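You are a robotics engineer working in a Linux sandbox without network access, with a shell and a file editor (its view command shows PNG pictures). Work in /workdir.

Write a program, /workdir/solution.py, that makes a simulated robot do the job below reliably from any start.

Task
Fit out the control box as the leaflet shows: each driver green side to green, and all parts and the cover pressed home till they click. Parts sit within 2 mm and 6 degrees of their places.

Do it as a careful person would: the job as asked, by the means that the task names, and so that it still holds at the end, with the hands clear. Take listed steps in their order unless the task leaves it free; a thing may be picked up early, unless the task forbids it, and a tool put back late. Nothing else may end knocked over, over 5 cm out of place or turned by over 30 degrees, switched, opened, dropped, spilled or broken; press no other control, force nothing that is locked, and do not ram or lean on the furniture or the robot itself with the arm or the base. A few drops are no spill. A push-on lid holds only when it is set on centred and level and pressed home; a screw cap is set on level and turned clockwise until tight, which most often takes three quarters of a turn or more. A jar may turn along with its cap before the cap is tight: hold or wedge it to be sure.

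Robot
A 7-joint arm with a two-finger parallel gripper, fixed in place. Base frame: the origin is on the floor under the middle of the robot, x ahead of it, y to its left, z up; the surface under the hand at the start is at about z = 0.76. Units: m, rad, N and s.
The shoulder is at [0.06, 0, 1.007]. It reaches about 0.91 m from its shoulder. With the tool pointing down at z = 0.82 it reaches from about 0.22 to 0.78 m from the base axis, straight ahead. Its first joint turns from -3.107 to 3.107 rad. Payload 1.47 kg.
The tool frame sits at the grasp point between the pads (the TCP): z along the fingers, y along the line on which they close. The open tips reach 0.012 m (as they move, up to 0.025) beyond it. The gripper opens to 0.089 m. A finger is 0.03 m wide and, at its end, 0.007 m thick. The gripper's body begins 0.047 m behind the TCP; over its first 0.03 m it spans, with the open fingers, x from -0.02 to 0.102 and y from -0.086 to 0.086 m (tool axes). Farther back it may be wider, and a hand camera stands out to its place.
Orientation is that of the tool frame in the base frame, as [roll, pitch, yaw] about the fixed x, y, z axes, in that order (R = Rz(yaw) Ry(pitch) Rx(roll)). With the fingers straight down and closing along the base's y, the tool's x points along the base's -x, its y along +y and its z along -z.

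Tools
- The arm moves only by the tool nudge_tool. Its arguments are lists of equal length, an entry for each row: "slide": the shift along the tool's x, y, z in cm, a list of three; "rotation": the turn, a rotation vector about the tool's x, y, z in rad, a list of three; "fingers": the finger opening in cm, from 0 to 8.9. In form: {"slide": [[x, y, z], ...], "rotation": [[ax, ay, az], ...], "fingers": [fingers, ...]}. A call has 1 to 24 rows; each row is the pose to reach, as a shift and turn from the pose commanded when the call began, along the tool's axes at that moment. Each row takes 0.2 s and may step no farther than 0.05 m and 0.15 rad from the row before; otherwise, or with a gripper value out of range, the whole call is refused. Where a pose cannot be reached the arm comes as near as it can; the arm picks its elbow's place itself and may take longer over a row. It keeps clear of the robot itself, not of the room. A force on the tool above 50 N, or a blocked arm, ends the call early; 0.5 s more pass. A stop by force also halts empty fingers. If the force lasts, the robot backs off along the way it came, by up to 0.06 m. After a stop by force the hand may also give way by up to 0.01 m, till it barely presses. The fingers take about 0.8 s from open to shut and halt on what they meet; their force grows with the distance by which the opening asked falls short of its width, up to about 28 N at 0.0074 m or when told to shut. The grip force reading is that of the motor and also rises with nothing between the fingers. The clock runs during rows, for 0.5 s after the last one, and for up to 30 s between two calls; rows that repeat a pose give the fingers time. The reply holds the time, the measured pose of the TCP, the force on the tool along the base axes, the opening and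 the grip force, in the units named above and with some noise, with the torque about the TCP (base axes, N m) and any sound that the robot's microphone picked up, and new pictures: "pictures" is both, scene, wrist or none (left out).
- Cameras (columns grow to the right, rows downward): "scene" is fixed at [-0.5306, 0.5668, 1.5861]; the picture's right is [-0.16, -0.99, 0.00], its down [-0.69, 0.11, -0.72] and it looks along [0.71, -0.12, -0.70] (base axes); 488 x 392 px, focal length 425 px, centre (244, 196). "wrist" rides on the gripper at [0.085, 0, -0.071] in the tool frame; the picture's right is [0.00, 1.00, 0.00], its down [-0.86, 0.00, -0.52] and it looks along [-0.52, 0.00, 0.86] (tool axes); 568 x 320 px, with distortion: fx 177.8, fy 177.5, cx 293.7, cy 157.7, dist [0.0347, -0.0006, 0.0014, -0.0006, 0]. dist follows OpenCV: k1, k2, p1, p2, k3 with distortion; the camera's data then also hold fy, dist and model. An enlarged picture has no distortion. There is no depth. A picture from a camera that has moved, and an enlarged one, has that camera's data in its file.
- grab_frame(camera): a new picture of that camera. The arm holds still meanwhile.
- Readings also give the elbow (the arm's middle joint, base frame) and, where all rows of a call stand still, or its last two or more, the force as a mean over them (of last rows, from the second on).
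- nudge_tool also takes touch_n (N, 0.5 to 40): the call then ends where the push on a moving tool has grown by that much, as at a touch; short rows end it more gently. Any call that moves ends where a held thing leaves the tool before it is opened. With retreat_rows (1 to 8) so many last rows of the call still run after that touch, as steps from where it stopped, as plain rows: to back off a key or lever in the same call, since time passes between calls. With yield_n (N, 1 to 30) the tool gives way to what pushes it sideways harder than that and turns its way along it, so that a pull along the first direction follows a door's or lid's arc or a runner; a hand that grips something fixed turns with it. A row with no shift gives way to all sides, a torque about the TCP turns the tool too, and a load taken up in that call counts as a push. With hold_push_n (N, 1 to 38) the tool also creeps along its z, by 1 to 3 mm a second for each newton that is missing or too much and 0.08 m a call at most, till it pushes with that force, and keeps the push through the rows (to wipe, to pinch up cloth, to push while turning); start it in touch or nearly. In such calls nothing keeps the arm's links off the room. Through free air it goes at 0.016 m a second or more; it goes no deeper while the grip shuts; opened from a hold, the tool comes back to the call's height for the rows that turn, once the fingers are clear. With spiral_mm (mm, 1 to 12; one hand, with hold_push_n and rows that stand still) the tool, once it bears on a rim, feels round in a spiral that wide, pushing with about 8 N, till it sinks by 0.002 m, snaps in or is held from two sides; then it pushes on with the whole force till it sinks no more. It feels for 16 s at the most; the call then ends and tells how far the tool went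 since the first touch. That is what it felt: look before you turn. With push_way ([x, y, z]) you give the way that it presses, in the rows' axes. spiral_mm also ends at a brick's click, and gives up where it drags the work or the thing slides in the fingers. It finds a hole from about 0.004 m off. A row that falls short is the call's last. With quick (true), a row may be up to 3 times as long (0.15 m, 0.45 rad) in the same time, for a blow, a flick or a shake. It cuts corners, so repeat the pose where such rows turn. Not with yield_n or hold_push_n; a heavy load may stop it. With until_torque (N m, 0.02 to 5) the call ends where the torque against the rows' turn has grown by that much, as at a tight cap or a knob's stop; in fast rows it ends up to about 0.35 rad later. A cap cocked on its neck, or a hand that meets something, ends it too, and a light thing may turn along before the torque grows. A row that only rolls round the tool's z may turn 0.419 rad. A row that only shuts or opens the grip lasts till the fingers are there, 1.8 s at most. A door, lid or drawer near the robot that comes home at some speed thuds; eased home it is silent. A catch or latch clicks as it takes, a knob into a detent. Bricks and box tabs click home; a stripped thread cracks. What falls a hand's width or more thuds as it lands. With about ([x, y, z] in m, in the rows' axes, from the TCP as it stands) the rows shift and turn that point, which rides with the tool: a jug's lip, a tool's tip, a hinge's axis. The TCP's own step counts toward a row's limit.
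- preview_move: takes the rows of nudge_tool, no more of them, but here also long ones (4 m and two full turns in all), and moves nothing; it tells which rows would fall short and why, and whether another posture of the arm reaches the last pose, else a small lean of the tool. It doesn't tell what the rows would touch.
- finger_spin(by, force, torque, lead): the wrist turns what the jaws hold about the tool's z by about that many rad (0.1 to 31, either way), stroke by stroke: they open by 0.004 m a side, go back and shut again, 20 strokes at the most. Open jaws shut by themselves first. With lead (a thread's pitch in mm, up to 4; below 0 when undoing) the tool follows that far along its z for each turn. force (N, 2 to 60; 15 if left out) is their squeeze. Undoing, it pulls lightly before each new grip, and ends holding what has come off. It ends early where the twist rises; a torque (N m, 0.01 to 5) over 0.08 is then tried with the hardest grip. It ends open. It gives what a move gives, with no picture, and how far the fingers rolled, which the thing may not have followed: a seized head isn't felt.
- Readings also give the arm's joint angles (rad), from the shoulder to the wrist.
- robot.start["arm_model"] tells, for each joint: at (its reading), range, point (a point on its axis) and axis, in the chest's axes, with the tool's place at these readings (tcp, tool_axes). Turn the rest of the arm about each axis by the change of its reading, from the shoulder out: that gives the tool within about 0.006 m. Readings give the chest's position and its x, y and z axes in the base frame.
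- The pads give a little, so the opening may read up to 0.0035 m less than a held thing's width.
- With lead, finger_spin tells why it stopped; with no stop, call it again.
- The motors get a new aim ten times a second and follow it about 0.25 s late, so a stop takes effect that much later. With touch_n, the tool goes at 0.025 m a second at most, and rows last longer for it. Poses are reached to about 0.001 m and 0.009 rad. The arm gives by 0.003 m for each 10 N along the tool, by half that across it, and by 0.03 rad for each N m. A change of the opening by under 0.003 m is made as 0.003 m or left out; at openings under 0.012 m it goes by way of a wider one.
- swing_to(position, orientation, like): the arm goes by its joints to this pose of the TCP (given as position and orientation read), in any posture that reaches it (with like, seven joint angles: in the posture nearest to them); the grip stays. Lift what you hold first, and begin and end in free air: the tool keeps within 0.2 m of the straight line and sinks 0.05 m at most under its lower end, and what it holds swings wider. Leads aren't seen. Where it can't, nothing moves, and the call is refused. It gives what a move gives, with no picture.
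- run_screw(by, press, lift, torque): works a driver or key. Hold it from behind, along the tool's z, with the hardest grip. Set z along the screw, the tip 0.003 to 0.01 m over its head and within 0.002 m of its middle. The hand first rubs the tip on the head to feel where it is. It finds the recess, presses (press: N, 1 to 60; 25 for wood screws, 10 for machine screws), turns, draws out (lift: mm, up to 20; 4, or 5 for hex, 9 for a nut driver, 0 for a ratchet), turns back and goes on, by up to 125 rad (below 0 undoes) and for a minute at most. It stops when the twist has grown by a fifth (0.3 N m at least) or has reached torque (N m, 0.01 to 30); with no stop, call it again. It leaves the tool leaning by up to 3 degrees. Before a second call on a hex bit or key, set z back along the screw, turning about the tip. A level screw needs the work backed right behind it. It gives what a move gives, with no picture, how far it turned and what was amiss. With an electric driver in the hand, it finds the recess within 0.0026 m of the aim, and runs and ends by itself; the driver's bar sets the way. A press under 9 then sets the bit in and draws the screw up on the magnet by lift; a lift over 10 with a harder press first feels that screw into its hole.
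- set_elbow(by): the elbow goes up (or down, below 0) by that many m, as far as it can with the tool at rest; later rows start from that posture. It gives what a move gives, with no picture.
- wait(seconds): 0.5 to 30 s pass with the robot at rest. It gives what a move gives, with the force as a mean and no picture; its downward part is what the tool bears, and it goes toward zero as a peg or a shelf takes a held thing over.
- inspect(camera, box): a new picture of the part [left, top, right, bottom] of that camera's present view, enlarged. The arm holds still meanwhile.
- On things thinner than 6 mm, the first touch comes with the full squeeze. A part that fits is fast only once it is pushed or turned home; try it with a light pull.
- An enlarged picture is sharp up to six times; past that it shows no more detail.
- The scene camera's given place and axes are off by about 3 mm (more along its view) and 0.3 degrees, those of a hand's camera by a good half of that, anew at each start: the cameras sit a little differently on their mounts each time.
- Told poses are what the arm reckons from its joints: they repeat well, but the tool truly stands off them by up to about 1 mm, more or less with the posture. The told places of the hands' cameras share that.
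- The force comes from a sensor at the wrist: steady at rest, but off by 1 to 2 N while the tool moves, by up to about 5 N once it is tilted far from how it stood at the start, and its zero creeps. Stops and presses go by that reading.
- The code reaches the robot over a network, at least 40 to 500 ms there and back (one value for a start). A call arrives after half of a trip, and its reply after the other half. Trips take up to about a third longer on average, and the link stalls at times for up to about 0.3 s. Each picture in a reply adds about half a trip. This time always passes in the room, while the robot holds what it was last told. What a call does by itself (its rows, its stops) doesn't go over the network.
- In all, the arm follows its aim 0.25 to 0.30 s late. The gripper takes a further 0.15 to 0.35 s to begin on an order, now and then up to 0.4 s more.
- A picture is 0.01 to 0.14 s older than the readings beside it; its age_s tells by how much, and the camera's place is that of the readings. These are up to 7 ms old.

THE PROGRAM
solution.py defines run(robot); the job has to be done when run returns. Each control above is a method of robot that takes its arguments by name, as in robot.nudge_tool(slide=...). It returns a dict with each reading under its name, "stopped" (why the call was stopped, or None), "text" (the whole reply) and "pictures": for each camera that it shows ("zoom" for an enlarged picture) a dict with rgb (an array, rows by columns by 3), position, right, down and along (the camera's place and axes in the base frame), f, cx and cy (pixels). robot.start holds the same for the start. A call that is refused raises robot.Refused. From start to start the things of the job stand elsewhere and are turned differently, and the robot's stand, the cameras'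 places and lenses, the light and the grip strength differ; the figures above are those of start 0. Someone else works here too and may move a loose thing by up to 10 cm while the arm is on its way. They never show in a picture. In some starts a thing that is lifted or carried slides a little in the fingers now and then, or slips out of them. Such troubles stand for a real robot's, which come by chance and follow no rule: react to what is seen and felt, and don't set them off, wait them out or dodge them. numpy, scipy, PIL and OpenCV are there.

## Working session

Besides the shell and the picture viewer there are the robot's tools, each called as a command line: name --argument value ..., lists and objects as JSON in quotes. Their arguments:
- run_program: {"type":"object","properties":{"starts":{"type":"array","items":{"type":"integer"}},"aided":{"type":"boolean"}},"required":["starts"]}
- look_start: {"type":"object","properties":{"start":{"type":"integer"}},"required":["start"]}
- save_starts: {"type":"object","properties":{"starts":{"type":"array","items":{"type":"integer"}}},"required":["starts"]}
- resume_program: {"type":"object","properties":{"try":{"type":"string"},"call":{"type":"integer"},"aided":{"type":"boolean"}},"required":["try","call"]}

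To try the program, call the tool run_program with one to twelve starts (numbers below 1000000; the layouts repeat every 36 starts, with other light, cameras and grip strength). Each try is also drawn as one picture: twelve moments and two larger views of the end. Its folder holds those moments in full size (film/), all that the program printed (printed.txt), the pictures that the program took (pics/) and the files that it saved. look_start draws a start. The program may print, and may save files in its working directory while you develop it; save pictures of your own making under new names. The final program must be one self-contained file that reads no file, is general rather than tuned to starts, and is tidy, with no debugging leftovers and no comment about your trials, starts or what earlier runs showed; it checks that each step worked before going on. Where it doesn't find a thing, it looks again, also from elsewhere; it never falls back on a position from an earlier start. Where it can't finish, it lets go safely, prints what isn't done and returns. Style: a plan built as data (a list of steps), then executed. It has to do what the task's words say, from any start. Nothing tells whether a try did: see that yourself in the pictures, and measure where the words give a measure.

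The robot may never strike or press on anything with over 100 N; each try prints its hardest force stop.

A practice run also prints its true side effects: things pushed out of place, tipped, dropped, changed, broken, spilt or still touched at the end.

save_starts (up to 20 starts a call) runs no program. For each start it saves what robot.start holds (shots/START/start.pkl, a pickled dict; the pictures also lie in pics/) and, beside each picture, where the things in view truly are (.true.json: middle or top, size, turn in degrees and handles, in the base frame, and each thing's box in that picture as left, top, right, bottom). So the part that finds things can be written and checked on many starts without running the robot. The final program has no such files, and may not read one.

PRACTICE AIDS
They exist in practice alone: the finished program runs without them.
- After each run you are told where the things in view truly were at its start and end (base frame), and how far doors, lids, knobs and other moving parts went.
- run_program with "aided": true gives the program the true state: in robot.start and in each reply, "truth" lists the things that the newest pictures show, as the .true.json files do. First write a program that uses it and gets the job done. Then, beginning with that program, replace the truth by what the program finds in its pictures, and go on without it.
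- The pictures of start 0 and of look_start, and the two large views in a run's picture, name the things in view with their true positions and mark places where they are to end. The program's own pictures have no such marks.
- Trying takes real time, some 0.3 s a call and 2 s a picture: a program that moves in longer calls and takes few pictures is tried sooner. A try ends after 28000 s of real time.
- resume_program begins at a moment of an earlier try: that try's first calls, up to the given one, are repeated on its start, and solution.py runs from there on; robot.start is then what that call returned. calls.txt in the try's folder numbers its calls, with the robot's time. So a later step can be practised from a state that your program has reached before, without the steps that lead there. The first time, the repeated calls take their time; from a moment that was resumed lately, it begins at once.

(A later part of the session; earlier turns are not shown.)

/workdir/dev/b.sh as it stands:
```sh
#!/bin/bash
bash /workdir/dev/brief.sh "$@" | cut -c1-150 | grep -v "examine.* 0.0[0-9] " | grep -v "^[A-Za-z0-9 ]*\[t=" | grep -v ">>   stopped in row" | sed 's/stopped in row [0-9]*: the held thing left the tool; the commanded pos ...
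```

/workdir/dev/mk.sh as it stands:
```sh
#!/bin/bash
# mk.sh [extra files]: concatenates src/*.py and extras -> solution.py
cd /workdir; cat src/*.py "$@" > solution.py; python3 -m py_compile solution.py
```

```bash
cd /workdir && cat src/f_hand.py
```

```text
# ---------------------------------------------------------------- handling

SIDE_TILT = 1.38
Grasp = namedtuple("Grasp", "tool opening width cheeks")
Shove = namedtuple("Shove", "tool opening push")


def grip_axes(across, lean=0.0):
    """Tool axes that close along a direction and point down, but for a lean about that direction."""
    down = unit(across * across[2] - Z)
    axes = np.eye(4)
    axes[:3, :3] = np.array([np.cross(across, down), across, down]).T
    return axes @ turn(-lean * Y)


def tilted_pose(corner, yaw, tilt=SIDE_TILT):
    """The hand tilted, or on its side, with the lower corner of the fingertips at a point."""
    return tool_at(corner, tool_axes(yaw, tilt), TIP - 15 * X)


def backed_off(tool, shape):
    """The tool's pose just clear of a thing: straight above it, but for the cover back along the fingers."""
    return tool @ shift(-50 * Z) if shape is COVER else shift(34 * Z) @ tool


def coverage(tool, cheeks):
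    """The share of the worse covered of two faces that lies between the fingers."""
    x, _, z = carry(inverse(tool), cheeks).transpose(2, 0, 1)
    return (np.clip(15 - np.abs(x), 0, 1) * np.clip(TIP[2] - z, 0, 1)).mean(1).min()


class Hand:
    """Finding loose parts, gripping them, turning them upright and setting them down."""

    def __init__(self, arm, room):
        self.arm, self.room = arm, room
        self.stage = None
        self.grasp = None
        self.held = None
        self.tare = 0.0
        self.stuck = 0
        self.start_afresh()

    def start_afresh(self):
        """Forget the part that was handled last."""
        self.last_seen = None
        self.expected = []
        self.guesses = []
        self.fresh = []
        self.failed = []
        self.shoved = 0
        self.room.doubted = []

    # ------------------------------------------------------------ finding

    def examine(self, part, near):
        """How surely the part lies near a point, and its pose."""
        room = self.room
        views, near = room.close_look(part.colour, near)
        if not views:
            return 0, None
        expected = [pose for pose in self.expected if gap(pose[:3, 3], near) < 60]
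        for shape in (BOX, TRAY):
            if shape.distance(carry(inverse(room.poses[shape]), [near]))[0] < 15:
                room.refit(shape, views)
        seat = room.poses[BOX] @ part.seat
        if gap(near, seat[:3, 3]) < 20:
            expected = [shift(rise * Z) @ seat for rise in (0, 2.7, PIN)]
            for view in views:
                view.others = room.parts() + [(BOX, room.poses[BOX])]
        guesses = [pose for pose in self.guesses if gap(carry(pose, part.shape.middle), near) < 12]
        score, pose = find_pose(part.shape, views, near, room.things(), expected, guesses[-6:])
        self.guesses.append(pose)
        self.fresh = [room.remember(view, [(part.shape, pose)]) for view in views]
        if any(np.linalg.norm(pose[:3, 3] - seat[:3, 3]) < 8 for _, seat in room.parts()):
            return 0, None
        share, fill = np.max([colour_shares(part.shape, pose, view, part.colour) for view in views], 0)
        return score * (0.4 + 0.6 * share) * min(share * fill / part.solid, 1), pose

    def places(self, colour):
        """Places to look for a part: where it was, around there, and then all over the bench."""
        room = self.room
        for place in room.sightings(colour)[:1] if self.last_seen is None else [self.last_seen]:
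            yield place
            with suppress(NoRoom):
                yield from room.sightings(colour, place)[:2]
        self.last_seen = None
        for stations, depths, count in (((-60, 230), (170,), 2), ((320, 60, -220, -460), (170, 410), 6)):
            room.survey(stations, depths)
            for _ in range(count):
                yield from room.sightings(colour)[:1]

    def find(self, part):
        """The pose of a loose part."""
        for place in self.places(part.colour):
            self.room.emptied.append(place)
            for sure in (0.28, 0.22, 0.2):
                try:
                    score, pose = self.examine(part, place)
                except NoRoom:
                    score = 0
                if score > sure:
                    self.last_seen, self.expected, self.guesses = carry(pose, part.shape.middle), [], []
                    return pose
                self.room.doubted.append(place)
                if score < 0.15:
                    break
        raise Trouble(f"the {part.name} is nowhere to be seen")

    def expect(self, shape, pose):
        """Note where a thing should be found next."""
        self.last_seen, self.expected = carry(pose, shape.middle), [pose]

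    # ------------------------------------------------------------ gripping

    def finger_risk(self, tools, openings):
        """For each pose, how likely the fingers are to come down on something, the more so if the like has failed."""
        fingers = np.array([carry(tool, finger_points(opening)) for tool, opening in zip(tools, openings)])
        ground, wary = self.room.relief(fingers.mean((0, 1))), 1 + 2 * len(self.failed)
        hits = [(fingers[..., 2] < ground(fingers, margin)).sum(1) for margin in (1, 2, 3)]
        alike = sum(np.exp(-(np.linalg.norm((tools - tool)[:, :3] @ [*point, 1], axis=1) / spread) ** 2)
                    for tool, (point, spread) in product(self.failed, ((TIP, 6), (CAMERA, 50))))
        between = np.array([carry(tool, lattice(np.linspace(-15, 15, 5), np.linspace(-0.4, 0.4, 5) * opening, [TIP[2]]))
                            for tool, opening in zip(tools, openings)])
        return (2 * hits[0] + wary * (0.5 * np.minimum(hits[1], 3) + 0.15 * np.minimum(hits[2], 3)) + 2.5 * alike
                + 0.6 * self.room.doubt(np.concatenate([fingers, between], 1), self.fresh or self.room.views, 1.5))

    def choose(self, options):
        """The best of some grasps or shoves with their costs, and its cost with all risks."""
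        options = [option for option in options if self.arm.strain(option[0].tool) < 100]
        if not options:
            return None, np.inf
        grasps, costs = zip(*options)
        tools = np.array([grasp.tool for grasp in grasps])
        costs = costs + self.finger_risk(tools, [grasp.opening for grasp in grasps])
        best = self.room.best(tools, costs)
        return grasps[best], costs[best] + self.room.body_risk([tools[best]])[0]

    def close_on(self, grasp, shape, pose, overshoot=0.0, anyhow=False):
        """Come straight down from just above a grasp and shut the fingers, if need be on whatever sides they meet."""
        arm = self.arm
        arm.grip(grasp.opening)
        self.tare = arm.force[2]
        if arm.feel(shift(-overshoot * Z) @ grasp.tool):
            arm.rise(0.3)
        short = arm.pose[2, 3] - grasp.tool[2, 3]
        if short > 2.5 and coverage(arm.pose, grasp.cheeks) < 0.3:
            self.room.stale |= short > 20
            raise Trouble("the fingers came down on something")
        arm.grip(0)
        self.grasp = grasp._replace(width=max(arm.width + 0.5, 4.5)) if anyhow else grasp
        self.check_hold()
        self.held = inverse(arm.pose) @ pose
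        self.held[1, 3] -= carry(inverse(arm.pose), grasp.cheeks)[..., 1].mean()
        spans = [np.linspace(lo, hi, 2 + int((hi - lo) / 35)) for lo, hi in zip(shape.lo.min(0), shape.hi.max(0))]
        self.room.carried, self.room.load = shape, carry(self.held, lattice(*spans))

    def check_hold(self):
        if abs(self.arm.width - self.grasp.width + 0.5) > 2:
            raise Trouble("the fingers don't hold it as they should")

    def take_from_above(self, grasp, shape, pose, overshoot=0.0, anyhow=False):
        if grasp is None:
            raise Trouble("the fingers have no room")
        self.failed.append(grasp.tool)
        self.room.travel(backed_off(grasp.tool, shape))
        self.close_on(grasp, shape, pose, overshoot, anyhow)

    def lift_alone(self):
        """Lift a part a little, and make sure by the weight that nothing else comes with it."""
        arm, start = self.arm, self.arm.aim
        arm.rise(14)
        for _ in range(2):
            arm.grip(0)
            self.check_hold()
            if self.tare - arm.force[2] < 0.6:
                self.failed.pop()
                return
        arm.feel(start)
        self.let_go()
        raise Trouble("the fingers caught hold of something else")

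    def top_grasps(self, part, pose):
        """Ways to take a lying part from above, squarely or not, with their costs."""
        shape, ground = part.shape, self.room.relief(pose[:3, 3])
        corners = carry(pose, shape.corners)
        spare = np.clip(0.075 * np.ptp(corners[:, 2]), 0.6, 2)
        for axis, swing, margin in product(range(3), np.arange(-2, 3) * 0.35, (5, 2.5)):
            across, cheeks = carry(turn(swing * Z), pose[:3, axis]), carry(pose, shape.cheeks(axis))
            if abs(across[2]) > 0.65:
                continue
            if abs(across[2]) < 0.04:
                across = unit(across * [1, 1, 0])
            extent, middle = corners @ across, cheeks.mean((0, 1))
            middle += across * ((extent.min() + extent.max()) / 2 - middle @ across)
            opening, down = np.ptp(extent) + 2 * margin, grip_axes(across)[:3, 2]
            swept = swept_points(opening)
            for lean, slide in product(np.arange(-5, 6) * 0.15, np.arange(-4, 5) * 4):
                axes = grip_axes(across, lean)
                tool = tool_at(middle + slide * unit(axes[:3, 0] * [1, 1, 0]), axes)
                points = carry(tool, swept)
                tool = shift(down * ((points[:, 2] - ground(points)).min() - spare) / -down[2]) @ tool
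                covered = coverage(tool, cheeks)
                cost = ((1, 0, 3)[axis] + 5 * abs(swing) + 3 * abs(lean) + 2.5 - margin / 2 + abs(slide) / 12
                        + np.interp(covered, (0.15, 0.35, 1), (9, 4, 0)))
                if covered > 0.15:
                    for flip in FLIPS:
                        yield Grasp(tool @ flip, opening, np.ptp(extent), cheeks), cost

    def pushes(self, body, ground):
        """The best few shifts, with their costs, that take some points to where there is room and reach."""
        room, middle = self.room, body.mean(0)
        pushes = np.array([length * level(a) for length in (15, 30, 55, 85) for a in np.arange(24) * np.pi / 12])
        ways = np.concatenate([body + share * pushes[:, None] for share in (0.25, 0.5, 0.75, 1)], 1)
        ends = middle + pushes
        around = ends[:, None] + [radius * level(a) for radius in (8, 16, 24) for a in np.arange(12) * np.pi / 6]
        views = self.fresh + room.views[-1:]
        cramped = [room.body_risk([tool_at(end, tool_axes(yaw)) for end in ends]) for yaw in np.arange(4) * np.pi / 2]
        costs = (40 * (ways[..., 2] + 1.5 < ground(ways)).mean(1) + 40 * room.doubt(ways, views, 1.5) / ways.shape[1]
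                 + 12 * (np.abs(ground(around) - ground(ends)[:, None]) > 1).mean(1)
                 + 0.2 * room.doubt(around, views, 1.5) + 0.5 * np.mean(cramped, 0)
                 + np.interp(room.depth(ends), (0, 45, 85), (53, 8, 0)) + np.linalg.norm(pushes, axis=1) / 30
                 + [max(gap(end, self.arm.shoulder) - 710, 0) / 10 for end in ends])
        return [(pushes[k], costs[k]) for k in costs.argsort()[:40]]

    def shoves(self, part, pose):
        """Ways to push a part along with the fingertips, with their costs."""
        corners, ground = carry(pose, part.shape.corners), self.room.relief(pose[:3, 3])
        body = carry(pose, part.shape.edge_points[::len(part.shape.edge_points) // 40])
        stances = [*product([np.pi], (0, 0.3, 0.5, 0.75)), (0, 0), (0, -0.3), *product((1.57, -1.57), (-0.3, 0, 0.4))]
        for (push, cost), (spin, tilt), opening in product(self.pushes(body, ground), stances, (0, 9)):
            course = turn(heading(push) * Z)
            points, thing = carry(tool_axes(spin, tilt), swept_points(opening)), corners @ course[:3, :3]
            low = points[points[:, 2] < points[:, 2].min() + np.ptp(thing[:, 2]) + 1]
            rear = thing[thing[:, 0] < thing[:, 0].mean(), 2].max()
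            for aside in (0, 4, -4):
                place = [thing[:, 0].min() - 2.5 - low[:, 0].max(), thing[:, 1].mean() + aside - low[:, 1].mean(), 0]
                way = np.concatenate([carry(course, points + place) + share * push for share in np.linspace(0, 1, 6)])
                place[2] = (ground(way) - way[:, 2]).max() + 0.8
                overlap = rear - place[2] - points[:, 2].min()
                if overlap > 1.5:
                    yield (Shove(course @ shift(place) @ tool_axes(spin, tilt), opening, push + 2.5 * unit(push)),
                           cost + 8 / overlap + 2 * abs(tilt) + abs(aside) / 3 + (opening == 0) * gap(push, 0) / 40)

    def choose_shove(self, part, pose):
        """The best way to push a part that is hard to grip into the open, or nearer, and its cost with all risks."""
        room = self.room
        options = [option for option in self.shoves(part, pose) if self.arm.strain(option[0].tool) < 100]
        if not options:
            return None, np.inf
        shoves, costs = zip(*options)
        wakes = np.array([carry(tool, finger_points(opening)[::2]) + np.linspace(0.2, 1, 5)[:, None, None] * push
                          for tool, opening, push in shoves]).reshape(len(shoves), -1, 3)
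        costs += 0.4 * room.doubt(wakes, self.fresh + room.views[-1:], 1.5)
        for share in (0.5, 1):
            costs += 0.5 * room.body_risk([shift(share * push) @ tool for tool, _, push in shoves])
        return self.choose(zip(shoves, costs))

    def shove(self, part, pose, tool, opening, push):
        arm, room = self.arm, self.room
        self.shoved += 1
        self.failed.append(tool)
        room.travel(shift(32 * Z) @ tool)
        arm.grip(opening)
        if arm.feel(tool):
            arm.rise(0.5)
        if carry(arm.pose, finger_points(opening))[:, 2].min() > carry(pose, part.shape.corners)[:, 2].max() - 1.5:
            raise Trouble("the hand came down on something")
        self.failed.pop()
        start = arm.aim
        arm.follow(glide(start, shift(push) @ start, pace=4), touch_n=4)
        self.expect(part.shape, shift((arm.pose - start)[:3, 3] - 2.5 * unit(push)) @ pose)
        arm.move(shift(-3 * unit(push)) @ arm.aim)
        arm.rise(30)
        arm.grip(32)

    def seat_cost(self, tool):
        """The cost of working at a socket so: the camera should have the box in view, the fingers room."""
        room = self.room
        box, fingers = room.poses[BOX], carry(tool, finger_points(20))
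        outward = np.clip(carry(inverse(box), tool[:3, 3])[0] / 15, -3, 3) * (tool[:3, 0] @ box[:3, 0])
        cramped = sum(shape.distance(carry(inverse(pose), fingers)).min() < 3 for shape, pose in room.parts())
        return outward + 20 * cramped

    def upright_grasps(self, part, pose):
        """Ways to take a standing part by its ends so that it can be put on its socket."""
        seat = self.room.poses[BOX] @ part.seat
        cheeks, width = carry(pose, part.shape.cheeks(1)), np.ptp(part.shape.corners[:, 1])
        for sign, lean in product((1, -1), (0, -0.08, 0.08)):
            grip = tool_at(0 * Z, grip_axes(sign * Y, lean))
            cost = self.arm.strain(seat @ grip) + self.room.body_risk([seat @ grip])[0] + self.seat_cost(seat @ grip)
            yield Grasp(pose @ grip, width + 10, width, cheeks), cost + 20 * abs(lean)

    # ------------------------------------------------------------ turning upright

    def overhang(self, spot, way):
        """How far the block on the hand's back hangs past the bench's edge in a grip from the side."""
        inward, along, _ = way @ self.room.edge[:3, :3]
        return 116 * inward - 17 * abs(along) - self.room.depth(spot)

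    def choose_stage(self):
        """A clear spot at the front edge, with x along the way that the hand points to grip from the side."""
        arm, room = self.arm, self.room
        stages, poses, costs = [], [], []
        for along, depth, slant in product(range(-700, 700, 20), (50, 62, 74, 86), np.arange(-6, 7) * 0.15):
            stage = room.edge @ shift([depth, along, 0]) @ turn(slant * Z)
            spot, yaw = stage[:3, 3], heading(stage[:3, 0])
            across, reach = abs(wrap(yaw - heading(spot - arm.shoulder))), gap(spot, arm.shoulder)
            if across > 1 and 430 < reach < 703 and self.overhang(spot, stage[:3, 0]) > 8:
                stages.append(stage)
                poses.append(tilted_pose(spot, yaw))
                costs.append(2 * abs(across - 1.15) + 2 * abs(slant) + reach / 300 + 100 / depth)
        rings = [radius * level(a) + height * Z for a in np.arange(20) * np.pi / 10
                 for radius, height in ((20, 4), (40, 4), (65, 30), (90, 62), (120, 75), (120, 150))]
        around = np.array([carry(stage, rings) for stage in stages])
        self.stage = stages[room.best(poses, costs + room.risk(around, room.views, 8))]

    def side_axes(self, pose):
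        """The level axis of a part to grip it across, and the way to come at it, its top first."""
        axis = 1 if abs(pose[2, 1]) < abs(pose[2, 0]) + 0.3 else 0
        way = unit(np.cross(pose[:3, axis], Z))
        return axis, way * (-1 if way @ (pose[:3, 2] - 0.3 * self.stage[:3, 0]) > 0 else 1)

    def on_stage(self, pose):
        axis, way = self.side_axes(pose)
        return (gap(pose[:3, 3], self.stage[:3, 3]) < 22 and self.overhang(pose[:3, 3], way) > 1
                and way @ self.stage[:3, 0] > 0.96 and abs(pose[2, axis]) < 0.12)

    def take_from_side(self, part, pose):
        """Grip a part on the stage with the hand on its side, and bring the hand upright."""
        shape = part.shape
        axis, way = self.side_axes(pose)
        cheeks, width = carry(pose, shape.cheeks(axis)), np.ptp(shape.corners[:, axis])
        corner = pose[:3, 3] + 10 * way
        if abs(pose[2, 2]) < 0.7:
            # Where the plane through the part at the height of its bite meets the bench.
            corner = carry(pose, part.bite * Z)
            corner += way * (way @ pose[:3, 2]) * pose[2, 2] * (corner[2] - BENCH)
        corner[2] = BENCH + 0.6
        grasp = Grasp(tilted_pose(corner, heading(way)), width + 12, width, cheeks)
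        self.failed.append(grasp.tool)
        self.room.travel(tool_at(corner + 55 * Z, tool_axes(heading(way))))
        self.room.sink(shift(32 * Z) @ grasp.tool)
        self.close_on(grasp, shape, pose, 2.5)
        self.straighten()
        self.check_hold()
        self.failed.pop()

    def straighten(self):
        """Lift the hand a little and bring the fingers to point down."""
        arm = self.arm
        arm.rise(14)
        arm.move(tool_at(arm.tip + 2 * Z, tool_axes(heading(arm.pose[:3, 1]) + np.pi / 2)))
        arm.lift_elbow()

    def set_down(self, goals):
        """Put the held thing down in the best of some (pose, cost) pairs."""
        arm, shape = self.arm, self.room.carried
        costs, tools = [], []
        for (goal, cost), rock in product(goals, np.arange(-3, 4) * 0.07):
            pose = turn_about(goal[:3, 3], rock * (goal @ inverse(self.held))[:3, 1]) @ goal
            tool = pose @ inverse(self.held)
            fingers = carry(tool, finger_points(arm.width))[:, 2].min()
            tools.append(shift(Z * (BENCH - min(fingers, shape.lowest(pose)))) @ tool)
            costs.append(cost + 0.6 * shape.radius * abs(rock) + 0.8 * max(shape.lowest(pose) - fingers + 1, 0))
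        tool = tools[self.room.best(tools, costs)]
        self.room.travel(shift(16 * Z) @ tool)
        arm.feel(shift(-3 * Z) @ tool)
        self.room.stale |= arm.pose[2, 3] > tool[2, 3] + 9
        self.let_go()

    def let_go(self):
        """Open the fingers, note where the thing now is, and draw clear of it."""
        arm, room = self.arm, self.room
        arm.grip(self.grasp.width + 9)
        pose = arm.pose @ self.held
        self.expect(room.carried, room.carried.settled(pose))
        if room.carried in room.poses:
            room.poses[room.carried] = pose
        clear = backed_off(arm.aim, room.carried)
        room.carried, room.load = None, NOTHING
        arm.move(clear, pace=15)

    def lay_on_stage(self, part, pose):
        """Set the held part down so that its top faces the hand that will come from the side."""
        rest = part.shape.settled(pose)
        rest = shift((self.stage[:3, 3] - rest[:3, 3]) * [1, 1, 0]) @ rest
        swing = heading(self.stage[:3, 0]) - heading(self.side_axes(rest)[1])
        self.set_down([(turn_about(rest[:3, 3], swing * Z) @ rest, 0)])

    def stand_on_stage(self, part):
        """Set the held part down as it now hangs, turned whichever way suits the hand."""
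        rest = part.shape.settled(self.arm.pose @ self.held)
        rest = shift((self.stage[:3, 3] + 10 * self.room.edge[:3, 0] - rest[:3, 3]) * [1, 1, 0]) @ rest
        swings = np.arange(-4, 5) * 0.4
        self.set_down([(turn_about(rest[:3, 3], swing * Z) @ rest, abs(swing)) for swing in swings])

    def bring_to_stage(self, part, pose):
        """Carry a lying part to the stage, or else first shove it into the open and off the bench's edge."""
        grasp, cost = self.choose(self.top_grasps(part, pose))
        cost += np.interp(self.room.depth(pose[:3, 3]), (30, 50, 58), (14, 9, 0))
        if cost > 9 + 3 * self.shoved:
            shove, price = self.choose_shove(part, pose)
            if price < 1.6 * cost:
                self.shove(part, pose, *shove)
                return
        thin = np.ptp(carry(pose, part.shape.corners)[:, 2]) < 8
        self.take_from_above(grasp, part.shape, pose, 2.5 * thin, anyhow=True)
        self.lift_alone()
        self.lay_on_stage(part, pose)

    def take_upright(self, part, pose):
        """Handle a loose part until it hangs in the fingers with its pins down."""
        for _ in range(8):
            upright = pose[2, 2] > 0.97
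            if upright and part.shape.lowest(pose) < BENCH + 3:
                pose = part.shape.settled(pose)
            grasp, cost = self.choose(self.upright_grasps(part, pose) if upright else [])
            if cost < 20:
                self.take_from_above(grasp, part.shape, pose)
                self.lift_alone()
                return
            if self.on_stage(pose):
                self.take_from_side(part, pose)
                if not part.keyed and self.held[2, 2] < -0.9 and abs(self.held[1, 1]) > 0.9:
                    return
                self.stand_on_stage(part)
            else:
                self.bring_to_stage(part, pose)
            pose = self.find(part)
        raise Trouble(f"the {part.name} won't stay upright")

    def see_held(self):
        """Measure where the held thing sits in the fingers, in which it may have slid; gives the camera's place."""
        self.check_hold()
        arm, shape = self.arm, self.room.carried
        pose, fingers = arm.pose @ self.held, (fingers_shape(self.grasp.width), arm.pose)
        view = arm.look(carry(pose, shape.middle), 22 + 1.6 * shape.radius, [fingers])

        def rated(start, cost):
            found = fit(shape, start, [view], (2.5, 1.8, 1.2, 0.8, 0.5), (0.8, 1, 1, 0.02, 0.015, 0.02))
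            return support(shape, found, [view]) - cost, found

        results = [rated(shift(-slide * Z) @ pose @ turn(rock * Y), 0.03 * bool(slide) + slide / 250 + 0.6 * abs(rock))
                   for slide, rock in product((0, -1.5, 1.5, 3, 5, 7, 9), (0, -0.12, 0.12))]
        pose = max(results, key=lambda result: result[0])[1]
        if shape is not COVER:
            results = rated(pose, 0), rated(pose @ turn_about(shape.middle, np.pi * X), 0.03)
            pose = max(results, key=lambda result: result[0] + colour_rating(shape, result[1], [view]))[1]
        self.held = inverse(arm.pose) @ pose
        if pose[2, 2] < 0.85:
            raise Trouble("it doesn't hang upright in the fingers")
        return view.eye

    # ------------------------------------------------------------ after a mishap

    def put_aside(self):
        """Lower a held part onto the stage, the cover where it stood; if that keeps failing, lower it just here."""
        arm, room = self.arm, self.room
        goal = tool_at(self.stage[:3, 3] + 10 * room.edge[:3, 0], axes_of(arm.pose))
        if room.carried in room.poses:
            goal = room.poses[room.carried] @ inverse(self.held)
        self.stuck += 1
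        if self.stuck > 3:
            goal = shift(Z * (BENCH - carry(arm.pose, room.load)[:, 2].min())) @ arm.pose
        else:
            arm.rise(15)
            room.travel(shift(35 * Z) @ goal)
        arm.feel(shift(-2 * Z) @ goal)
        self.stuck = 0

    def recover(self):
        """Get the hand upright, empty and clear."""
        arm, room = self.arm, self.room
        if tilt_of(arm.pose) > 0.9:
            self.straighten()
        if room.carried:
            arm.grip(arm.opening)
            arm.grip(arm.opening)
        if room.carried and arm.width > 1.5:
            if room.stale and room.carried not in room.poses:
                room.overview()
                self.choose_stage()
            self.put_aside()
        if room.carried:
            self.let_go()
        else:
            arm.grip(max(arm.width + 9, 30) if arm.opening == 0 else arm.opening)
            room.come_out()
            arm.rise(40)
```

```bash
cd /workdir && cp solution.py old/clean_063.py && bash dev/mk.sh dev/dbg.py dev/full.py && tail -30 solution.py
```

```text
    if np.abs(q-self.joints).max()>.01: log('     UNTANGLE',q,'->',self.joints)
Arm.untangle=_unt
_tr=Room.travel; _fo=Arm.follow; HI=[0]
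def _trav(self,goal):
    if not self.carried: return _tr(self,goal)
    HI[0]=0; t=time.process_time()
    try: _tr(self,goal)
    finally:
        if HI[0]>110: log('     carried up to %.0f cpu %.1f'%(HI[0],time.process_time()-t))
def _fol(self,poses,**k):
    HI[0]=max([HI[0]]+[carry(p,TIP)[2]-BENCH for p in poses]); return _fo(self,poses,**k)
Room.travel=_trav; Arm.follow=_fol
_tv=Room.travel
def _tv2(self,goal):
    try: _tv(self,goal)
    except Trouble as t:
        if 'left the tool' not in str(t):
            log('     travel to',carry(goal,TIP).round(0),'z',goal[:3,2].round(2),'cam %.1f'%heading(goal[:3,0]),'risk %.1f'%self.body_risk([goal])[0],'stopped at',self.arm.tip.round(0),'z',self.arm.pose[:3,2].round(2),'cam %.1f'%heading(self.arm.pose[:3,0]),'risk %.1f'%self.body_risk([self.arm.pose])[0],'q',self.arm.joints,'call',COUNT[0].n,'over %.1f'%self.overhang_risk([self.arm.pose])[0])
        raise
Room.travel=_tv2

_no=Room.note_overhang
def _note(self,shape,corners):
    _no(self,shape,corners); t=_true('control box leaflet' if shape is LEAFLET else 'test cradle clamp',corners.mean(0))
    log('  overhang',corners.mean(0).round(0),t and (t['centre'],t.get('yaw')))
Room.note_overhang=_note
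def _ss(s,r,pose):
    if r is not pose: log('     SIDESTEP',carry(pose,TIP).round(0),(r-pose)[:3,3].round(0))
_wrap(Room,'sidestep',_ss)
def run(robot): run_steps(robot,range(len(PLAN)))
```

run_program --starts '[255,258,268,272,274,276]' --aided true

```text
start 255: the program ran to its end; ended at 1856 s after 897 calls; force stops 2, the hardest at 50 N; side effects: none; picture: runs/064_start255/film.png
truly, at the start (base frame, m): control box middle [0.672, 0.05, 0.774], turned 178.0 degrees; motor driver middle [0.557, 0.244, 0.767], turned -48.0 degrees; motor driver middle [0.691, 0.317, 0.771], turned 35.0 degrees; motor driver middle [0.736, 0.246, 0.767], turned -122.0 degrees; extruder driver middle [0.771, -0.071, 0.767], turned 107.0 degrees; twenty-amp fuse middle [0.52, -0.004, 0.762], turned 128.0 degrees; bed relay middle [0.558, 0.099, 0.768], turned -37.0 degrees; fan cover middle [0.613, -0.121, 0.789], turned -163.0 degrees
truly, at the end (base frame, m): control box middle [0.672, 0.05, 0.774], turned 178.0 degrees; motor driver middle [0.716, 0.024, 0.792], turned 178.0 degrees; motor driver middle [0.656, 0.026, 0.792], turned 178.0 degrees; motor driver middle [0.686, 0.025, 0.792], turned 178.0 degrees; extruder driver middle [0.626, 0.027, 0.792], turned 178.0 degrees; ten-amp fuse middle [0.718, 0.07, 0.79], turned 178.0 degrees; twenty-amp fuse middle [0.69, 0.071, 0.79], turned 178.0 degrees; bed relay middle [0.657, 0.072, 0.797], turned -2.0 degrees; fan cover middle [0.672, 0.05, 0.806], turned 178.0 degrees; flux brush middle [0.765, 0.04, 0.769], turned -90.0 degrees; test cradle clamp middle [0.85, 0.007, 0.847], turned to 105.0 degrees (shut 0.0, open 105.0); lithium cell middle [0.798, 0.119, 0.769], turned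 -85.0 degrees; antistatic holder middle [0.643, 0.236, 0.766], turned -86.0 degrees; lithium cell middle [0.861, 0.109, 0.769], turned -85.0 degrees; test cradle middle [0.855, -0.06, 0.776], turned -90.0 degrees; driver board middle [0.805, 0.24, 0.764], turned -82.0 degrees
truly, parts that move: test cradle clamp turns from 0 (shut) to 105 (open) degrees: 105 at the start, 105 to 105 on the way, 105 at the end; soldering station power switch turns from -12 (shut) to 12 (open) degrees: -12 at the start, -12 to -12 on the way, -12 at the end; soldering station heat dial turns from 0 (shut) to 180 (open) degrees: 0 at the start, 0 to 0 on the way, 0 at the end; heat gun trigger slides from 0 (shut) to 8 (open) mm: -0 at the start, -0 to -0 on the way, -0 at the end; bench power supply volts dial turns from 0 (shut) to 270 (open) degrees: 0 at the start, 0 to 0 on the way, 0 at the end; bench power supply power switch turns from -12 (shut) to 12 (open) degrees: -12 at the start, -12 to -12 on the way, -12 at the end; reflow hot plate power switch turns from -12 (shut) to 12 (open) degrees: -12 at the start, -12 to -12 on the way, -12 at the end

start 258: the program ran to its end; ended at 1616 s after 816 calls; force stops 0; side effects: none; picture: runs/064_start258/film.png
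truly, at the start (base frame, m): control box middle [0.512, 0.115, 0.774], turned -16.0 degrees; motor driver middle [0.528, 0.36, 0.772], turned 165.0 degrees; motor driver middle [0.456, 0.243, 0.767], turned -71.0 degrees; motor driver middle [0.643, 0.179, 0.767], turned -8.0 degrees; extruder driver middle [0.431, 0.319, 0.767], turned 112.0 degrees; ten-amp fuse middle [0.599, 0.029, 0.762], turned 56.0 degrees; twenty-amp fuse middle [0.514, 0.01, 0.762], turned -169.0 degrees; bed relay middle [0.638, 0.275, 0.768], turned -115.0 degrees; fan cover middle [0.492, -0.154, 0.789], turned 80.0 degrees; antistatic holder middle [0.542, 0.29, 0.766], turned -90.0 degrees; flux brush middle [0.665, 0.09, 0.769], turned -90.0 degrees; lithium cell middle [0.698, 0.169, 0.769], turned -85.0 degrees; driver board middle [0.705, 0.29, 0.764], turned -82.0 degrees; control box leaflet middle [0.53, 0.62, 0.893], turned -83.0 degrees
truly, at the end (base frame, m): control box middle [0.512, 0.115, 0.774], turned -16.0 degrees; motor driver middle [0.533, 0.135, 0.792], turned -16.0 degrees; motor driver middle [0.476, 0.152, 0.792], turned -16.0 degrees; motor driver middle [0.505, 0.143, 0.792], turned -16.0 degrees; extruder driver middle [0.562, 0.126, 0.792], turned -16.0 degrees; ten-amp fuse middle [0.463, 0.107, 0.79], turned -17.0 degrees; twenty-amp fuse middle [0.49, 0.099, 0.79], turned -17.0 degrees; bed relay middle [0.521, 0.09, 0.797], turned 164.0 degrees; fan cover middle [0.512, 0.115, 0.806], turned 164.0 degrees; flux brush middle [0.665, 0.09, 0.769], turned -90.0 degrees; antistatic holder middle [0.542, 0.29, 0.766], turned -90.0 degrees; lithium cell middle [0.698, 0.169, 0.769], turned -85.0 degrees; test cradle clamp middle [0.75, 0.057, 0.847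], turned to 105.0 degrees (shut 0.0, open 105.0); lithium cell middle [0.761, 0.159, 0.769], turned -85.0 degrees; driver board middle [0.705, 0.29, 0.764], turned -82.0 degrees; test cradle middle [0.755, -0.01, 0.776], turned -90.0 degrees
truly, parts that move: test cradle clamp turns from 0 (shut) to 105 (open) degrees: 105 at the start, 105 to 105 on the way, 105 at the end; bench power supply volts dial turns from 0 (shut) to 270 (open) degrees: 0 at the start, 0 to 0 on the way, 0 at the end; soldering station power switch turns from -12 (shut) to 12 (open) degrees: -12 at the start, -12 to -12 on the way, -12 at the end; heat gun trigger slides from 0 (shut) to 8 (open) mm: -0 at the start, -0 to -0 on the way, -0 at the end; reflow hot plate power switch turns from -12 (shut) to 12 (open) degrees: -12 at the start, -12 to -12 on the way, -12 at the end

start 268: the program ran to its end; ended at 1612 s after 714 calls; force stops 0; side effects: none; picture: runs/064_start268/film.png
truly, at the start (base frame, m): control box middle [0.556, 0.08, 0.774], turned -76.0 degrees; motor driver middle [0.587, 0.199, 0.771], turned -43.0 degrees; motor driver middle [0.44, -0.026, 0.767], turned -105.0 degrees; motor driver middle [0.638, 0.304, 0.767], turned 15.0 degrees; extruder driver middle [0.53, 0.369, 0.772], turned 115.0 degrees; ten-amp fuse middle [0.593, 0.235, 0.767], turned 0.0 degrees; twenty-amp fuse middle [0.46, 0.171, 0.762], turned -83.0 degrees; bed relay middle [0.447, 0.244, 0.768], turned -153.0 degrees; fan cover middle [0.557, -0.215, 0.789], turned 96.0 degrees; antistatic holder middle [0.542, 0.29, 0.766], turned -90.0 degrees; flux brush middle [0.665, 0.09, 0.769], turned -90.0 degrees; lithium cell middle [0.698, 0.169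, 0.769], turned -85.0 degrees; driver board middle [0.705, 0.29, 0.764], turned -82.0 degrees; test cradle clamp middle [0.75, 0.057, 0.847], turned to 105.0 degrees (shut 0.0, open 105.0)
truly, at the end (base frame, m): control box middle [0.556, 0.08, 0.774], turned -76.0 degrees; motor driver middle [0.57, 0.129, 0.792], turned -76.0 degrees; motor driver middle [0.584, 0.071, 0.792], turned -76.0 degrees; motor driver middle [0.577, 0.1, 0.792], turned -76.0 degrees; extruder driver middle [0.591, 0.042, 0.792], turned -76.0 degrees; ten-amp fuse middle [0.525, 0.118, 0.79], turned -77.0 degrees; bed relay middle [0.539, 0.058, 0.797], turned 103.0 degrees; fan cover middle [0.556, 0.08, 0.806], turned 104.0 degrees; flux brush middle [0.665, 0.09, 0.769], turned -90.0 degrees; test cradle clamp middle [0.75, 0.057, 0.847], turned to 105.0 degrees (shut 0.0, open 105.0); lithium cell middle [0.698, 0.169, 0.769], turned -85.0 degrees; antistatic holder middle [0.542, 0.29, 0.766], turned -90.0 degrees; test cradle middle [0.755, -0.01, 0.776], turned -90.0 degrees; lithium cell middle [0.761, 0.159, 0.769], turned -85.0 degrees; black test lead middle [0.812, 0.051, 0.775]; driver board middle [0.705, 0.29, 0.764], turned -82.0 degrees
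truly, parts that move: test cradle clamp turns from 0 (shut) to 105 (open) degrees: 105 at the start, 105 to 105 on the way, 105 at the end; bench power supply volts dial turns from 0 (shut) to 270 (open) degrees: 0 at the start, 0 to 0 on the way, 0 at the end; heat gun trigger slides from 0 (shut) to 8 (open) mm: -0 at the start, -0 to -0 on the way, -0 at the end

start 272: the program ran to its end; ended at 5079 s after 2645 calls; force stops 0; side effects: none; picture: runs/064_start272/film.png
truly, at the start (base frame, m): control box middle [0.704, 0.078, 0.774], turned -87.0 degrees; motor driver middle [0.693, 0.2, 0.77], turned -54.0 degrees; motor driver middle [0.685, 0.257, 0.772], turned -116.0 degrees; extruder driver middle [0.578, 0.329, 0.767], turned 135.0 degrees; ten-amp fuse middle [0.591, 0.154, 0.762], turned 47.0 degrees; twenty-amp fuse middle [0.619, 0.173, 0.762], turned -146.0 degrees; bed relay middle [0.798, 0.214, 0.768], turned 140.0 degrees; fan cover middle [0.669, -0.145, 0.789], turned 153.0 degrees; antistatic holder middle [0.695, 0.294, 0.766], turned -88.0 degrees
truly, at the end (base frame, m): control box middle [0.704, 0.078, 0.774], turned -87.0 degrees; motor driver middle [0.727, 0.124, 0.792], turned -87.0 degrees; motor driver middle [0.73, 0.064, 0.792], turned -87.0 degrees; motor driver middle [0.728, 0.094, 0.792], turned -87.0 degrees; extruder driver middle [0.731, 0.034, 0.792], turned -88.0 degrees; ten-amp fuse middle [0.681, 0.122, 0.79], turned 93.0 degrees; bed relay middle [0.684, 0.061, 0.797], turned 93.0 degrees; fan cover middle [0.704, 0.078, 0.806], turned 93.0 degrees; flux brush middle [0.815, 0.09, 0.769], turned -90.0 degrees; test cradle clamp middle [0.9, 0.057, 0.847], turned to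 105.0 degrees (shut 0.0, open 105.0); lithium cell middle [0.848, 0.169, 0.769], turned -85.0 degrees; test cradle middle [0.905, -0.01, 0.776], turned -90.0 degrees; antistatic holder middle [0.695, 0.294, 0.766], turned -88.0 degrees; lithium cell middle [0.911, 0.159, 0.769], turned -85.0 degrees; red banana plug middle [0.943, -0.03, 0.793], turned -90.0 degrees; black test lead middle [0.962, 0.051, 0.775]
truly, parts that move: test cradle clamp turns from 0 (shut) to 105 (open) degrees: 105 at the start, 105 to 105 on the way, 105 at the end; bench power supply volts dial turns from 0 (shut) to 270 (open) degrees: 0 at the start, 0 to 0 on the way, 0 at the end; soldering station power switch turns from -12 (shut) to 12 (open) degrees: -12 at the start, -12 to -12 on the way, -12 at the end; soldering station heat dial turns from 0 (shut) to 180 (open) degrees: 0 at the start, 0 to 0 on the way, 0 at the end; heat gun trigger slides from 0 (shut) to 8 (open) mm: -0 at the start, -0 to -0 on the way, -0 at the end; bench power supply power switch turns from -12 (shut) to 12 (open) degrees: -12 at the start, -12 to -12 on the way, -12 at the end; reflow hot plate start button slides from 0 (shut) to 3 (open) mm: -0 at the start, -0 to -0 on the way, -0 at the end; reflow hot plate power switch turns from -12 (shut) to 12 (open) degrees: -12 at the start, -12 to -12 on the way, -12 at the end

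start 274: the program ran to its end; ended at 1551 s after 749 calls; force stops 0; side effects: none; picture: runs/064_start274/film.png
truly, at the start (base frame, m): control box middle [0.619, -0.05, 0.774], turned 87.0 degrees; motor driver middle [0.63, 0.142, 0.772], turned -1.0 degrees; motor driver middle [0.715, 0.137, 0.767], turned -77.0 degrees; motor driver middle [0.685, 0.076, 0.767], turned -146.0 degrees; extruder driver middle [0.495, 0.031, 0.767], turned 32.0 degrees; ten-amp fuse middle [0.702, 0.196, 0.762], turned 30.0 degrees; twenty-amp fuse middle [0.463, 0.212, 0.762], turned 91.0 degrees; bed relay middle [0.606, 0.185, 0.773], turned 15.0 degrees; fan cover middle [0.596, -0.329, 0.789], turned 96.0 degrees
truly, at the end (base frame, m): control box middle [0.619, -0.05, 0.774], turned 87.0 degrees; motor driver middle [0.594, -0.064, 0.792], turned 87.0 degrees; motor driver middle [0.595, -0.034, 0.792], turned 87.0 degrees; motor driver middle [0.592, -0.094, 0.792], turned 87.0 degrees; extruder driver middle [0.597, -0.004, 0.792], turned 87.0 degrees; ten-amp fuse middle [0.638, -0.096, 0.79], turned 87.0 degrees; twenty-amp fuse middle [0.639, -0.068, 0.79], turned 87.0 degrees; bed relay middle [0.641, -0.035, 0.797], turned -93.0 degrees; fan cover middle [0.619, -0.05, 0.806], turned 87.0 degrees; flux brush middle [0.715, -0.06, 0.769], turned -90.0 degrees; test cradle clamp middle [0.8, -0.093, 0.847], turned to 105.0 degrees (shut 0.0, open 105.0); lithium cell middle [0.748, 0.019, 0.769], turned -85.0 degrees; antistatic holder middle [0.592, 0.141, 0.766], turned -90.0 degrees; lithium cell middle [0.811, 0.009, 0.769], turned -85.0 degrees; test cradle middle [0.805, -0.16, 0.776], turned -90.0 degrees; driver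 board middle [0.755, 0.14, 0.764], turned -82.0 degrees
truly, parts that move: test cradle clamp turns from 0 (shut) to 105 (open) degrees: 105 at the start, 105 to 105 on the way, 105 at the end; soldering station power switch turns from -12 (shut) to 12 (open) degrees: -12 at the start, -12 to -12 on the way, -12 at the end; soldering station heat dial turns from 0 (shut) to 180 (open) degrees: 0 at the start, 0 to 0 on the way, 0 at the end; heat gun trigger slides from 0 (shut) to 8 (open) mm: -0 at the start, -0 to -0 on the way, -0 at the end

start 276: the program ran to its end; ended at 3226 s after 1572 calls; force stops 1, the hardest at 50 N; side effects: none; picture: runs/064_start276/film.png
truly, at the start (base frame, m): control box middle [0.622, 0.071, 0.774], turned -172.0 degrees; motor driver middle [0.513, -0.065, 0.767], turned 53.0 degrees; motor driver middle [0.567, 0.258, 0.767], turned 82.0 degrees; motor driver middle [0.754, 0.15, 0.767], turned -6.0 degrees; extruder driver middle [0.684, -0.022, 0.767], turned 177.0 degrees; ten-amp fuse middle [0.685, 0.24, 0.767], turned 64.0 degrees; twenty-amp fuse middle [0.514, 0.165, 0.762], turned 149.0 degrees; bed relay middle [0.646, -0.031, 0.768], turned -170.0 degrees; fan cover middle [0.672, -0.19, 0.789], turned -75.0 degrees; tweezers middle [0.77, -0.335, 0.763], turned -2.0 degrees
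truly, at the end (base frame, m): control box middle [0.622, 0.071, 0.774], turned -172.0 degrees; motor driver middle [0.611, 0.044, 0.792], turned -172.0 degrees; motor driver middle [0.64, 0.048, 0.792], turned -172.0 degrees; motor driver middle [0.67, 0.052, 0.792], turned -172.0 degrees; extruder driver middle [0.581, 0.04, 0.792], turned -172.0 degrees; ten-amp fuse middle [0.664, 0.098, 0.79], turned 8.0 degrees; twenty-amp fuse middle [0.636, 0.094, 0.79], turned -173.0 degrees; bed relay middle [0.603, 0.089, 0.797], turned 8.0 degrees; fan cover middle [0.622, 0.071, 0.806], turned 8.0 degrees; flux brush middle [0.765, 0.04, 0.769], turned -90.0 degrees; antistatic holder middle [0.642, 0.24, 0.766], turned -90.0 degrees; lithium cell middle [0.798, 0.119, 0.769], turned -85.0 degrees; test cradle clamp middle [0.85, 0.007, 0.847], turned to 105.0 degrees (shut 0.0, open 105.0); lithium cell middle [0.861, 0.109, 0.769], turned -85.0 degrees; driver board middle [0.805, 0.24, 0.764], turned -82.0 degrees; test cradle middle [0.855, -0.06, 0.776], turned -90.0 degrees
truly, parts that move: test cradle clamp turns from 0 (shut) to 105 (open) degrees: 105 at the start, 105 to 105 on the way, 105 at the end; soldering station power switch turns from -12 (shut) to 12 (open) degrees: -12 at the start, -12 to -12 on the way, -12 at the end; soldering station heat dial turns from 0 (shut) to 180 (open) degrees: 0 at the start, 0 to 0 on the way, 0 at the end; heat gun trigger slides from 0 (shut) to 8 (open) mm: -0 at the start, -0 to -0 on the way, -0 at the end; reflow hot plate power switch turns from -12 (shut) to 12 (open) degrees: -12 at the start, -12 to -12 on the way, -12 at the end
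```

```bash
cd /workdir && bash dev/b.sh 064 | head -300
```

```text
#### 064_start255
    overhang [623. 570. 891.] None
    overhang [852.  17. 859.] None
    stage [ 578. -440.  760.] head 0.30 edge [492.   0. 760.] cover [ 614. -122.  760.] box [672.  50. 760.] mount [-0.7  0.5  0.2]
    STOP DROP [] tip [ 585. -438.  788.] F [-0.1 -0.1  0.1] w 0.0
    SHOVE [ 536. -436.  768.] -> [ 592. -456.  767.] z [-0.  0. -1.]
    STOP stopped in row 2: the force on the tool passed its limit at 50 N (the  ['heard: snap'] tip [716.  24. 788.] F [ 0.2 -0.4  0.5] w 20.5
    STOP stopped in row 3: the force on the tool passed its limit at 50 N (the  ['heard: snap'] tip [686.  25. 788.] F [ 1.1   0.46 19.91] w 20.5
    >>   out of reach [t=620 call 296]
    early touch 13.2 [-0.4  0.2  1. ]
    put_aside
    STOP DROP [] tip [ 618. -430.  797.] F [-0.1 -0.2  0.2] w 0.0
    held 0.16 d [ 0.1 -0.  -0.1] [ 0.  -0.  -0.2] tilt 0.2/0 err [-0.  0. -0.] pic 31
    SHOVE [690. 283. 767.] -> [718. 280. 767.] z [ 0. -0. -1.]
    SHOVE [518.  -1. 762.] -> [560.  36. 762.] z [ 0. -0. -1.]
    STOP DROP [] tip [ 617. -437.  787.] F [ 0.6  0.3 -0.1] w 0.0
    STOP DROP [] tip [ 585. -440.  780.] F [0.7 0.9 0. ] w 0.0
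    STOP DROP [] tip [ 564. -369.  789.] F [ 0.3  0.2 -0.2] w 0.0
    STOP DROP [] tip [ 617. -409.  788.] F [0.8 0.8 0.4] w 0.0
    held 0.35 d [ 0.4  0.  -4.4] [-0.1  0.2  0.1] tilt 0.3/0 err [-1.  0. -1.] pic 53
    held 0.17 d [ 0.5 -0.  -0.1] [ 0.1 -0.4  0.2]  pic 58
    early touch 7.3 [0.8 0.7 0. ]
    >> END cpu 185 rss 359 [(-1, -1), (-1, -1), (-1, -1)] [t=1856 call 897]
#### 064_start258
    overhang [510. 629. 891.] None
    overhang [751.  71. 859.] ([0.75, 0.057, 0.847], None)
    stage [ 478. -420.  760.] head 0.30 edge [392.   0. 760.] cover [ 493. -151.  760.] box [512. 115. 760.] mount [ 2.   0.6 -0.4]
    >>   the fingers don't hold it as they should [t=67 call 41]
    SHOVE [419. 205. 768.] -> [440. 200. 767.] z [-0. -0. -1.]
    grasp 9.1 tip [531. 359. 773.] z [-0.29  0.07 -0.96] cam -0.3 open 30/20 cov 0.44 strain 0.0 risk 0.6 4.2 0.2
    SHOVE [534. 358. 773.] -> [550. 347. 773.] z [ 0.14  0.25 -0.96]
    grasp 8.9 tip [528. 359. 774.] z [-0.29  0.07 -0.96] cam -0.3 open 30/20 cov 0.53 strain 0.0 risk 0.1 4.3 0.3
    SHOVE [433. 314. 768.] -> [461. 319. 767.] z [ 0. -0. -1.]
    STOP DROP [] tip [517.  10. 812.] F [ 0.4 -0.4 -0.6] w 0.0
    STOP DROP [] tip [515.   7. 825.] F [ 0.5 -0.3 -1. ] w 0.0
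    held 0.29 d [-0.1  0.1 -6.4] [-0.  0.  0.]  pic 56
    early touch 7.9 [-0.2 -0.7 -0.3]
    >> END cpu 178 rss 371 [(-1, -1), (-1, -1), (-1, -1)] [t=1616 call 816]
#### 064_start268
    overhang [515. 649. 891.] None
    overhang [752.  71. 859.] ([0.75, 0.057, 0.847], None)
    stage [ 482. -420.  760.] head 0.30 edge [396.   0. 760.] cover [ 560. -212.  760.] box [556.  80. 760.] mount [ 1.8  2.4 -1.9]
    SHOVE [441. -21. 768.] -> [450. -16. 767.] z [ 0. -0. -1.]
    SHOVE [590. 237. 768.] -> [608. 235. 767.] z [-0.   -0.39 -0.92]
    early touch 7.2 [ 0.2 -0.8  0. ]
    SHOVE [439. 240. 767.] -> [489. 171. 767.] z [ 0. -0. -1.]
    held 0.41 d [ 1.1 -0.1 -1.9] [-0.   0.1  0. ] tilt 0.4/0 err [-0. -2. -2.] pic 45
    early touch 7.9 [ 0.2 -1.  -0.1]
    >> END cpu 150 rss 369 [(-1, -1), (-1, -1), (-1, -1)] [t=1612 call 714]
#### 064_start272
    overhang [718. 452. 891.] None
    overhang [902.  71. 859.] None
    stage [ 630. -400.  760.] head 0.45 edge [544.   0. 760.] cover [ 671. -143.  760.] box [704.  78. 760.] mount [ 2.   0.6 -3.4]
    examine [686. 256. 773.] 0.17 [688. 262. 773.] tilt 102 head -116 err 0.4,0 pic 0
    examine [686. 256. 773.] 0.17 [687. 263. 773.] tilt 102 head -116 err 0.6,0 pic 1
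    examine [686. 256. 773.] 0.15 [687. 262. 774.] tilt 102 head -115 err 0.6,0 pic 2
    STOP DROP [] tip [ 630. -401.  790.] F [-0.5 -0.6 -0.1] w 0.0
    examine [ 640. -401.  771.] 0.30 [ 650. -386.  770.] tilt 95 head 74 err 0.8,0 pic 7
    examine [ 625. -402.  770.] 0.34 [ 631. -400.  770.] tilt 95 head -154 err 0.9,0 pic 8
    >>   the fingers don't hold it as they should [t=388 call 186]
    early touch 14.0 [-0.2  0.   0.7]
    put_aside
    examine [ 640. -400.  771.] 0.33 [ 637. -400.  765.] tilt 0 head -87 err 0.9,0 pic 10
    examine [684. 256. 773.] 0.14 [688. 263. 774.] tilt 102 head -116 err 0.5,0 pic 23
    examine [684. 256. 773.] 0.18 [687. 263. 773.] tilt 102 head -116 err 0.6,0 pic 25
    examine [684. 256. 773.] 0.16 [687. 262. 774.] tilt 102 head -115 err 0.6,0 pic 26
    examine [684. 256. 773.] 0.13 [687. 263. 773.] tilt 101 head -113 err 1.0,-1 pic 27
    examine [686. 257. 773.] 0.19 [687. 262. 773.] tilt 102 head -116 err 0.4,0 pic 29
    examine [686. 257. 773.] 0.13 [688. 262. 773.] tilt 102 head -115 err 0.3,0 pic 30
    >>   the Z driver is nowhere to be seen [t=940 call 488]
    examine [832. 274. 768.] 0.10 [793. 214. 772.] tilt 91 head -89 err 108.8,91 pic 36
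    ...
    SHOVE [582. 325. 769.] -> [584. 315. 768.] z [-0.  0. -1.]
    STOP DROP [] tip [ 670. -176.  835.] F [-0.5 -0.4 -1.5] w 0.0
    >>   the fingers don't hold it as they should [t=4605 call 2396]
    SHOVE [565. 172. 762.] -> [621. 159. 762.] z [ 0. -0. -1.]
    SHOVE [790. 221. 767.] -> [784. 162. 767.] z [ 0.18  0.66 -0.73]
    STOP DROP [] tip [682. -57. 866.] F [ 0.1 -0.2 -0.8] w 0.0
    >> END cpu 958 rss 404 [(-1, -1), (-1, -1), (-1, -1)] [t=5079 call 2645]
#### 064_start274
    overhang [577. 475. 891.] None
    overhang [799. -82. 859.] ([0.8, -0.093, 0.847], None)
    stage [ 530. -480.  760.] head 0.30 edge [444.   0. 760.] cover [ 595. -329.  760.] box [619. -51. 760.] mount [-1.5 -0.3 -1.5]
    early touch 7.7 [-0.1  0.5  0.9]
    early touch 8.0 [-0.2  0.5  0.7]
    SHOVE [490.  29. 768.] -> [508.  18. 767.] z [-0.  0. -1.]
    early touch 7.5 [-0.1 -0.1  1.3]
    SHOVE [464. 216. 762.] -> [467. 211. 763.] z [ 0.  0. -1.]
    SHOVE [469. 214. 762.] -> [468. 212. 762.] z [-0.  0. -1.]
    SHOVE [470. 214. 762.] -> [518. 183. 763.] z [ 0.01 -0.   -1.  ]
    early touch 8.0 [-0.5 -0.5 -0.1]
    >> END cpu 164 rss 359 [(-1, -1), (-1, -1), (-1, -1)] [t=1551 call 749]
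#### 064_start276
    overhang [623. 600. 891.] None
    overhang [851.  19. 859.] None
    stage [ 578. -440.  760.] head 0.30 edge [492.   0. 760.] cover [ 672. -188.  760.] box [622.  71. 760.] mount [ 1.3  0.7 -2.1]
    SHOVE [509. -69. 768.] -> [561. -36. 767.] z [ 0.01 -0.   -1.  ]
    STOP stopped in row 3: the force on the tool passed its limit at 50 N (the  ['heard: snap'] tip [580.  40. 787.] F [ 0.76 -0.24 15.04] w 20.400000
    SHOVE [686. 243. 766.] -> [714. 240. 767.] z [ 0. -0. -1.]
    grasp 14.5 tip [711. 244. 762.] z [ 0.   -0.07 -1.  ] cam 0.0 open 23/18 cov 0.23 strain 1.0 risk 0.0 2.7 0.0
    SHOVE [703. 247. 762.] -> [703. 259. 762.] z [ 0.01  0.01 -1.  ]
    >>   the fingers don't hold it as they should [t=878 call 457]
    SHOVE [703. 281. 761.] -> [703. 292. 762.] z [ 0.  0. -1.]
    SHOVE [703. 296. 762.] -> [703. 277. 762.] z [ 0.    0.29 -0.96]
    SHOVE [704. 287. 762.] -> [704. 268. 762.] z [ 0.01  0.29 -0.96]
    SHOVE [703. 278. 762.] -> [704. 289. 761.] z [ 0. -0. -1.]
    SHOVE [703. 292. 761.] -> [703. 304. 761.] z [ 0.   -0.01 -1.  ]
    SHOVE [703. 308. 761.] -> [704. 274. 762.] z [-0.    0.3  -0.95]
    SHOVE [704. 285. 761.] -> [704. 266. 762.] z [-0.    0.3  -0.95]
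    SHOVE [704. 276. 762.] -> [704. 287. 762.] z [-0.  0. -1.]
    >>   the 10 A fuse won't stay upright [t=1180 call 588]
    SHOVE [704. 291. 761.] -> [703. 272. 762.] z [ 0.39 -0.   -0.92]
    SHOVE [704. 281. 762.] -> [704. 262. 762.] z [-0.    0.3  -0.95]
    SHOVE [704. 272. 762.] -> [704. 283. 762.] z [-0.01 -0.   -1.  ]
    ...
    SHOVE [511. 166. 762.] -> [537. 158. 763.] z [-0.   -0.01 -1.  ]
    SHOVE [533. 161. 762.] -> [562. 166. 763.] z [-0. -0. -1.]
    held 0.12 d [ 0.4 -0.   0.1] [-0.  -0.2 -0.3]  pic 106
    held 0.13 d [ 0.1  0.1 -0. ] [ 0.1 -0.2 -0. ]  pic 107
    early touch 7.7 [-0.5 -0.6  0.2]
    >> END cpu 430 rss 360 [(-1, -1), (-1, -1), (-1, -1)] [t=3226 call 1572]
```

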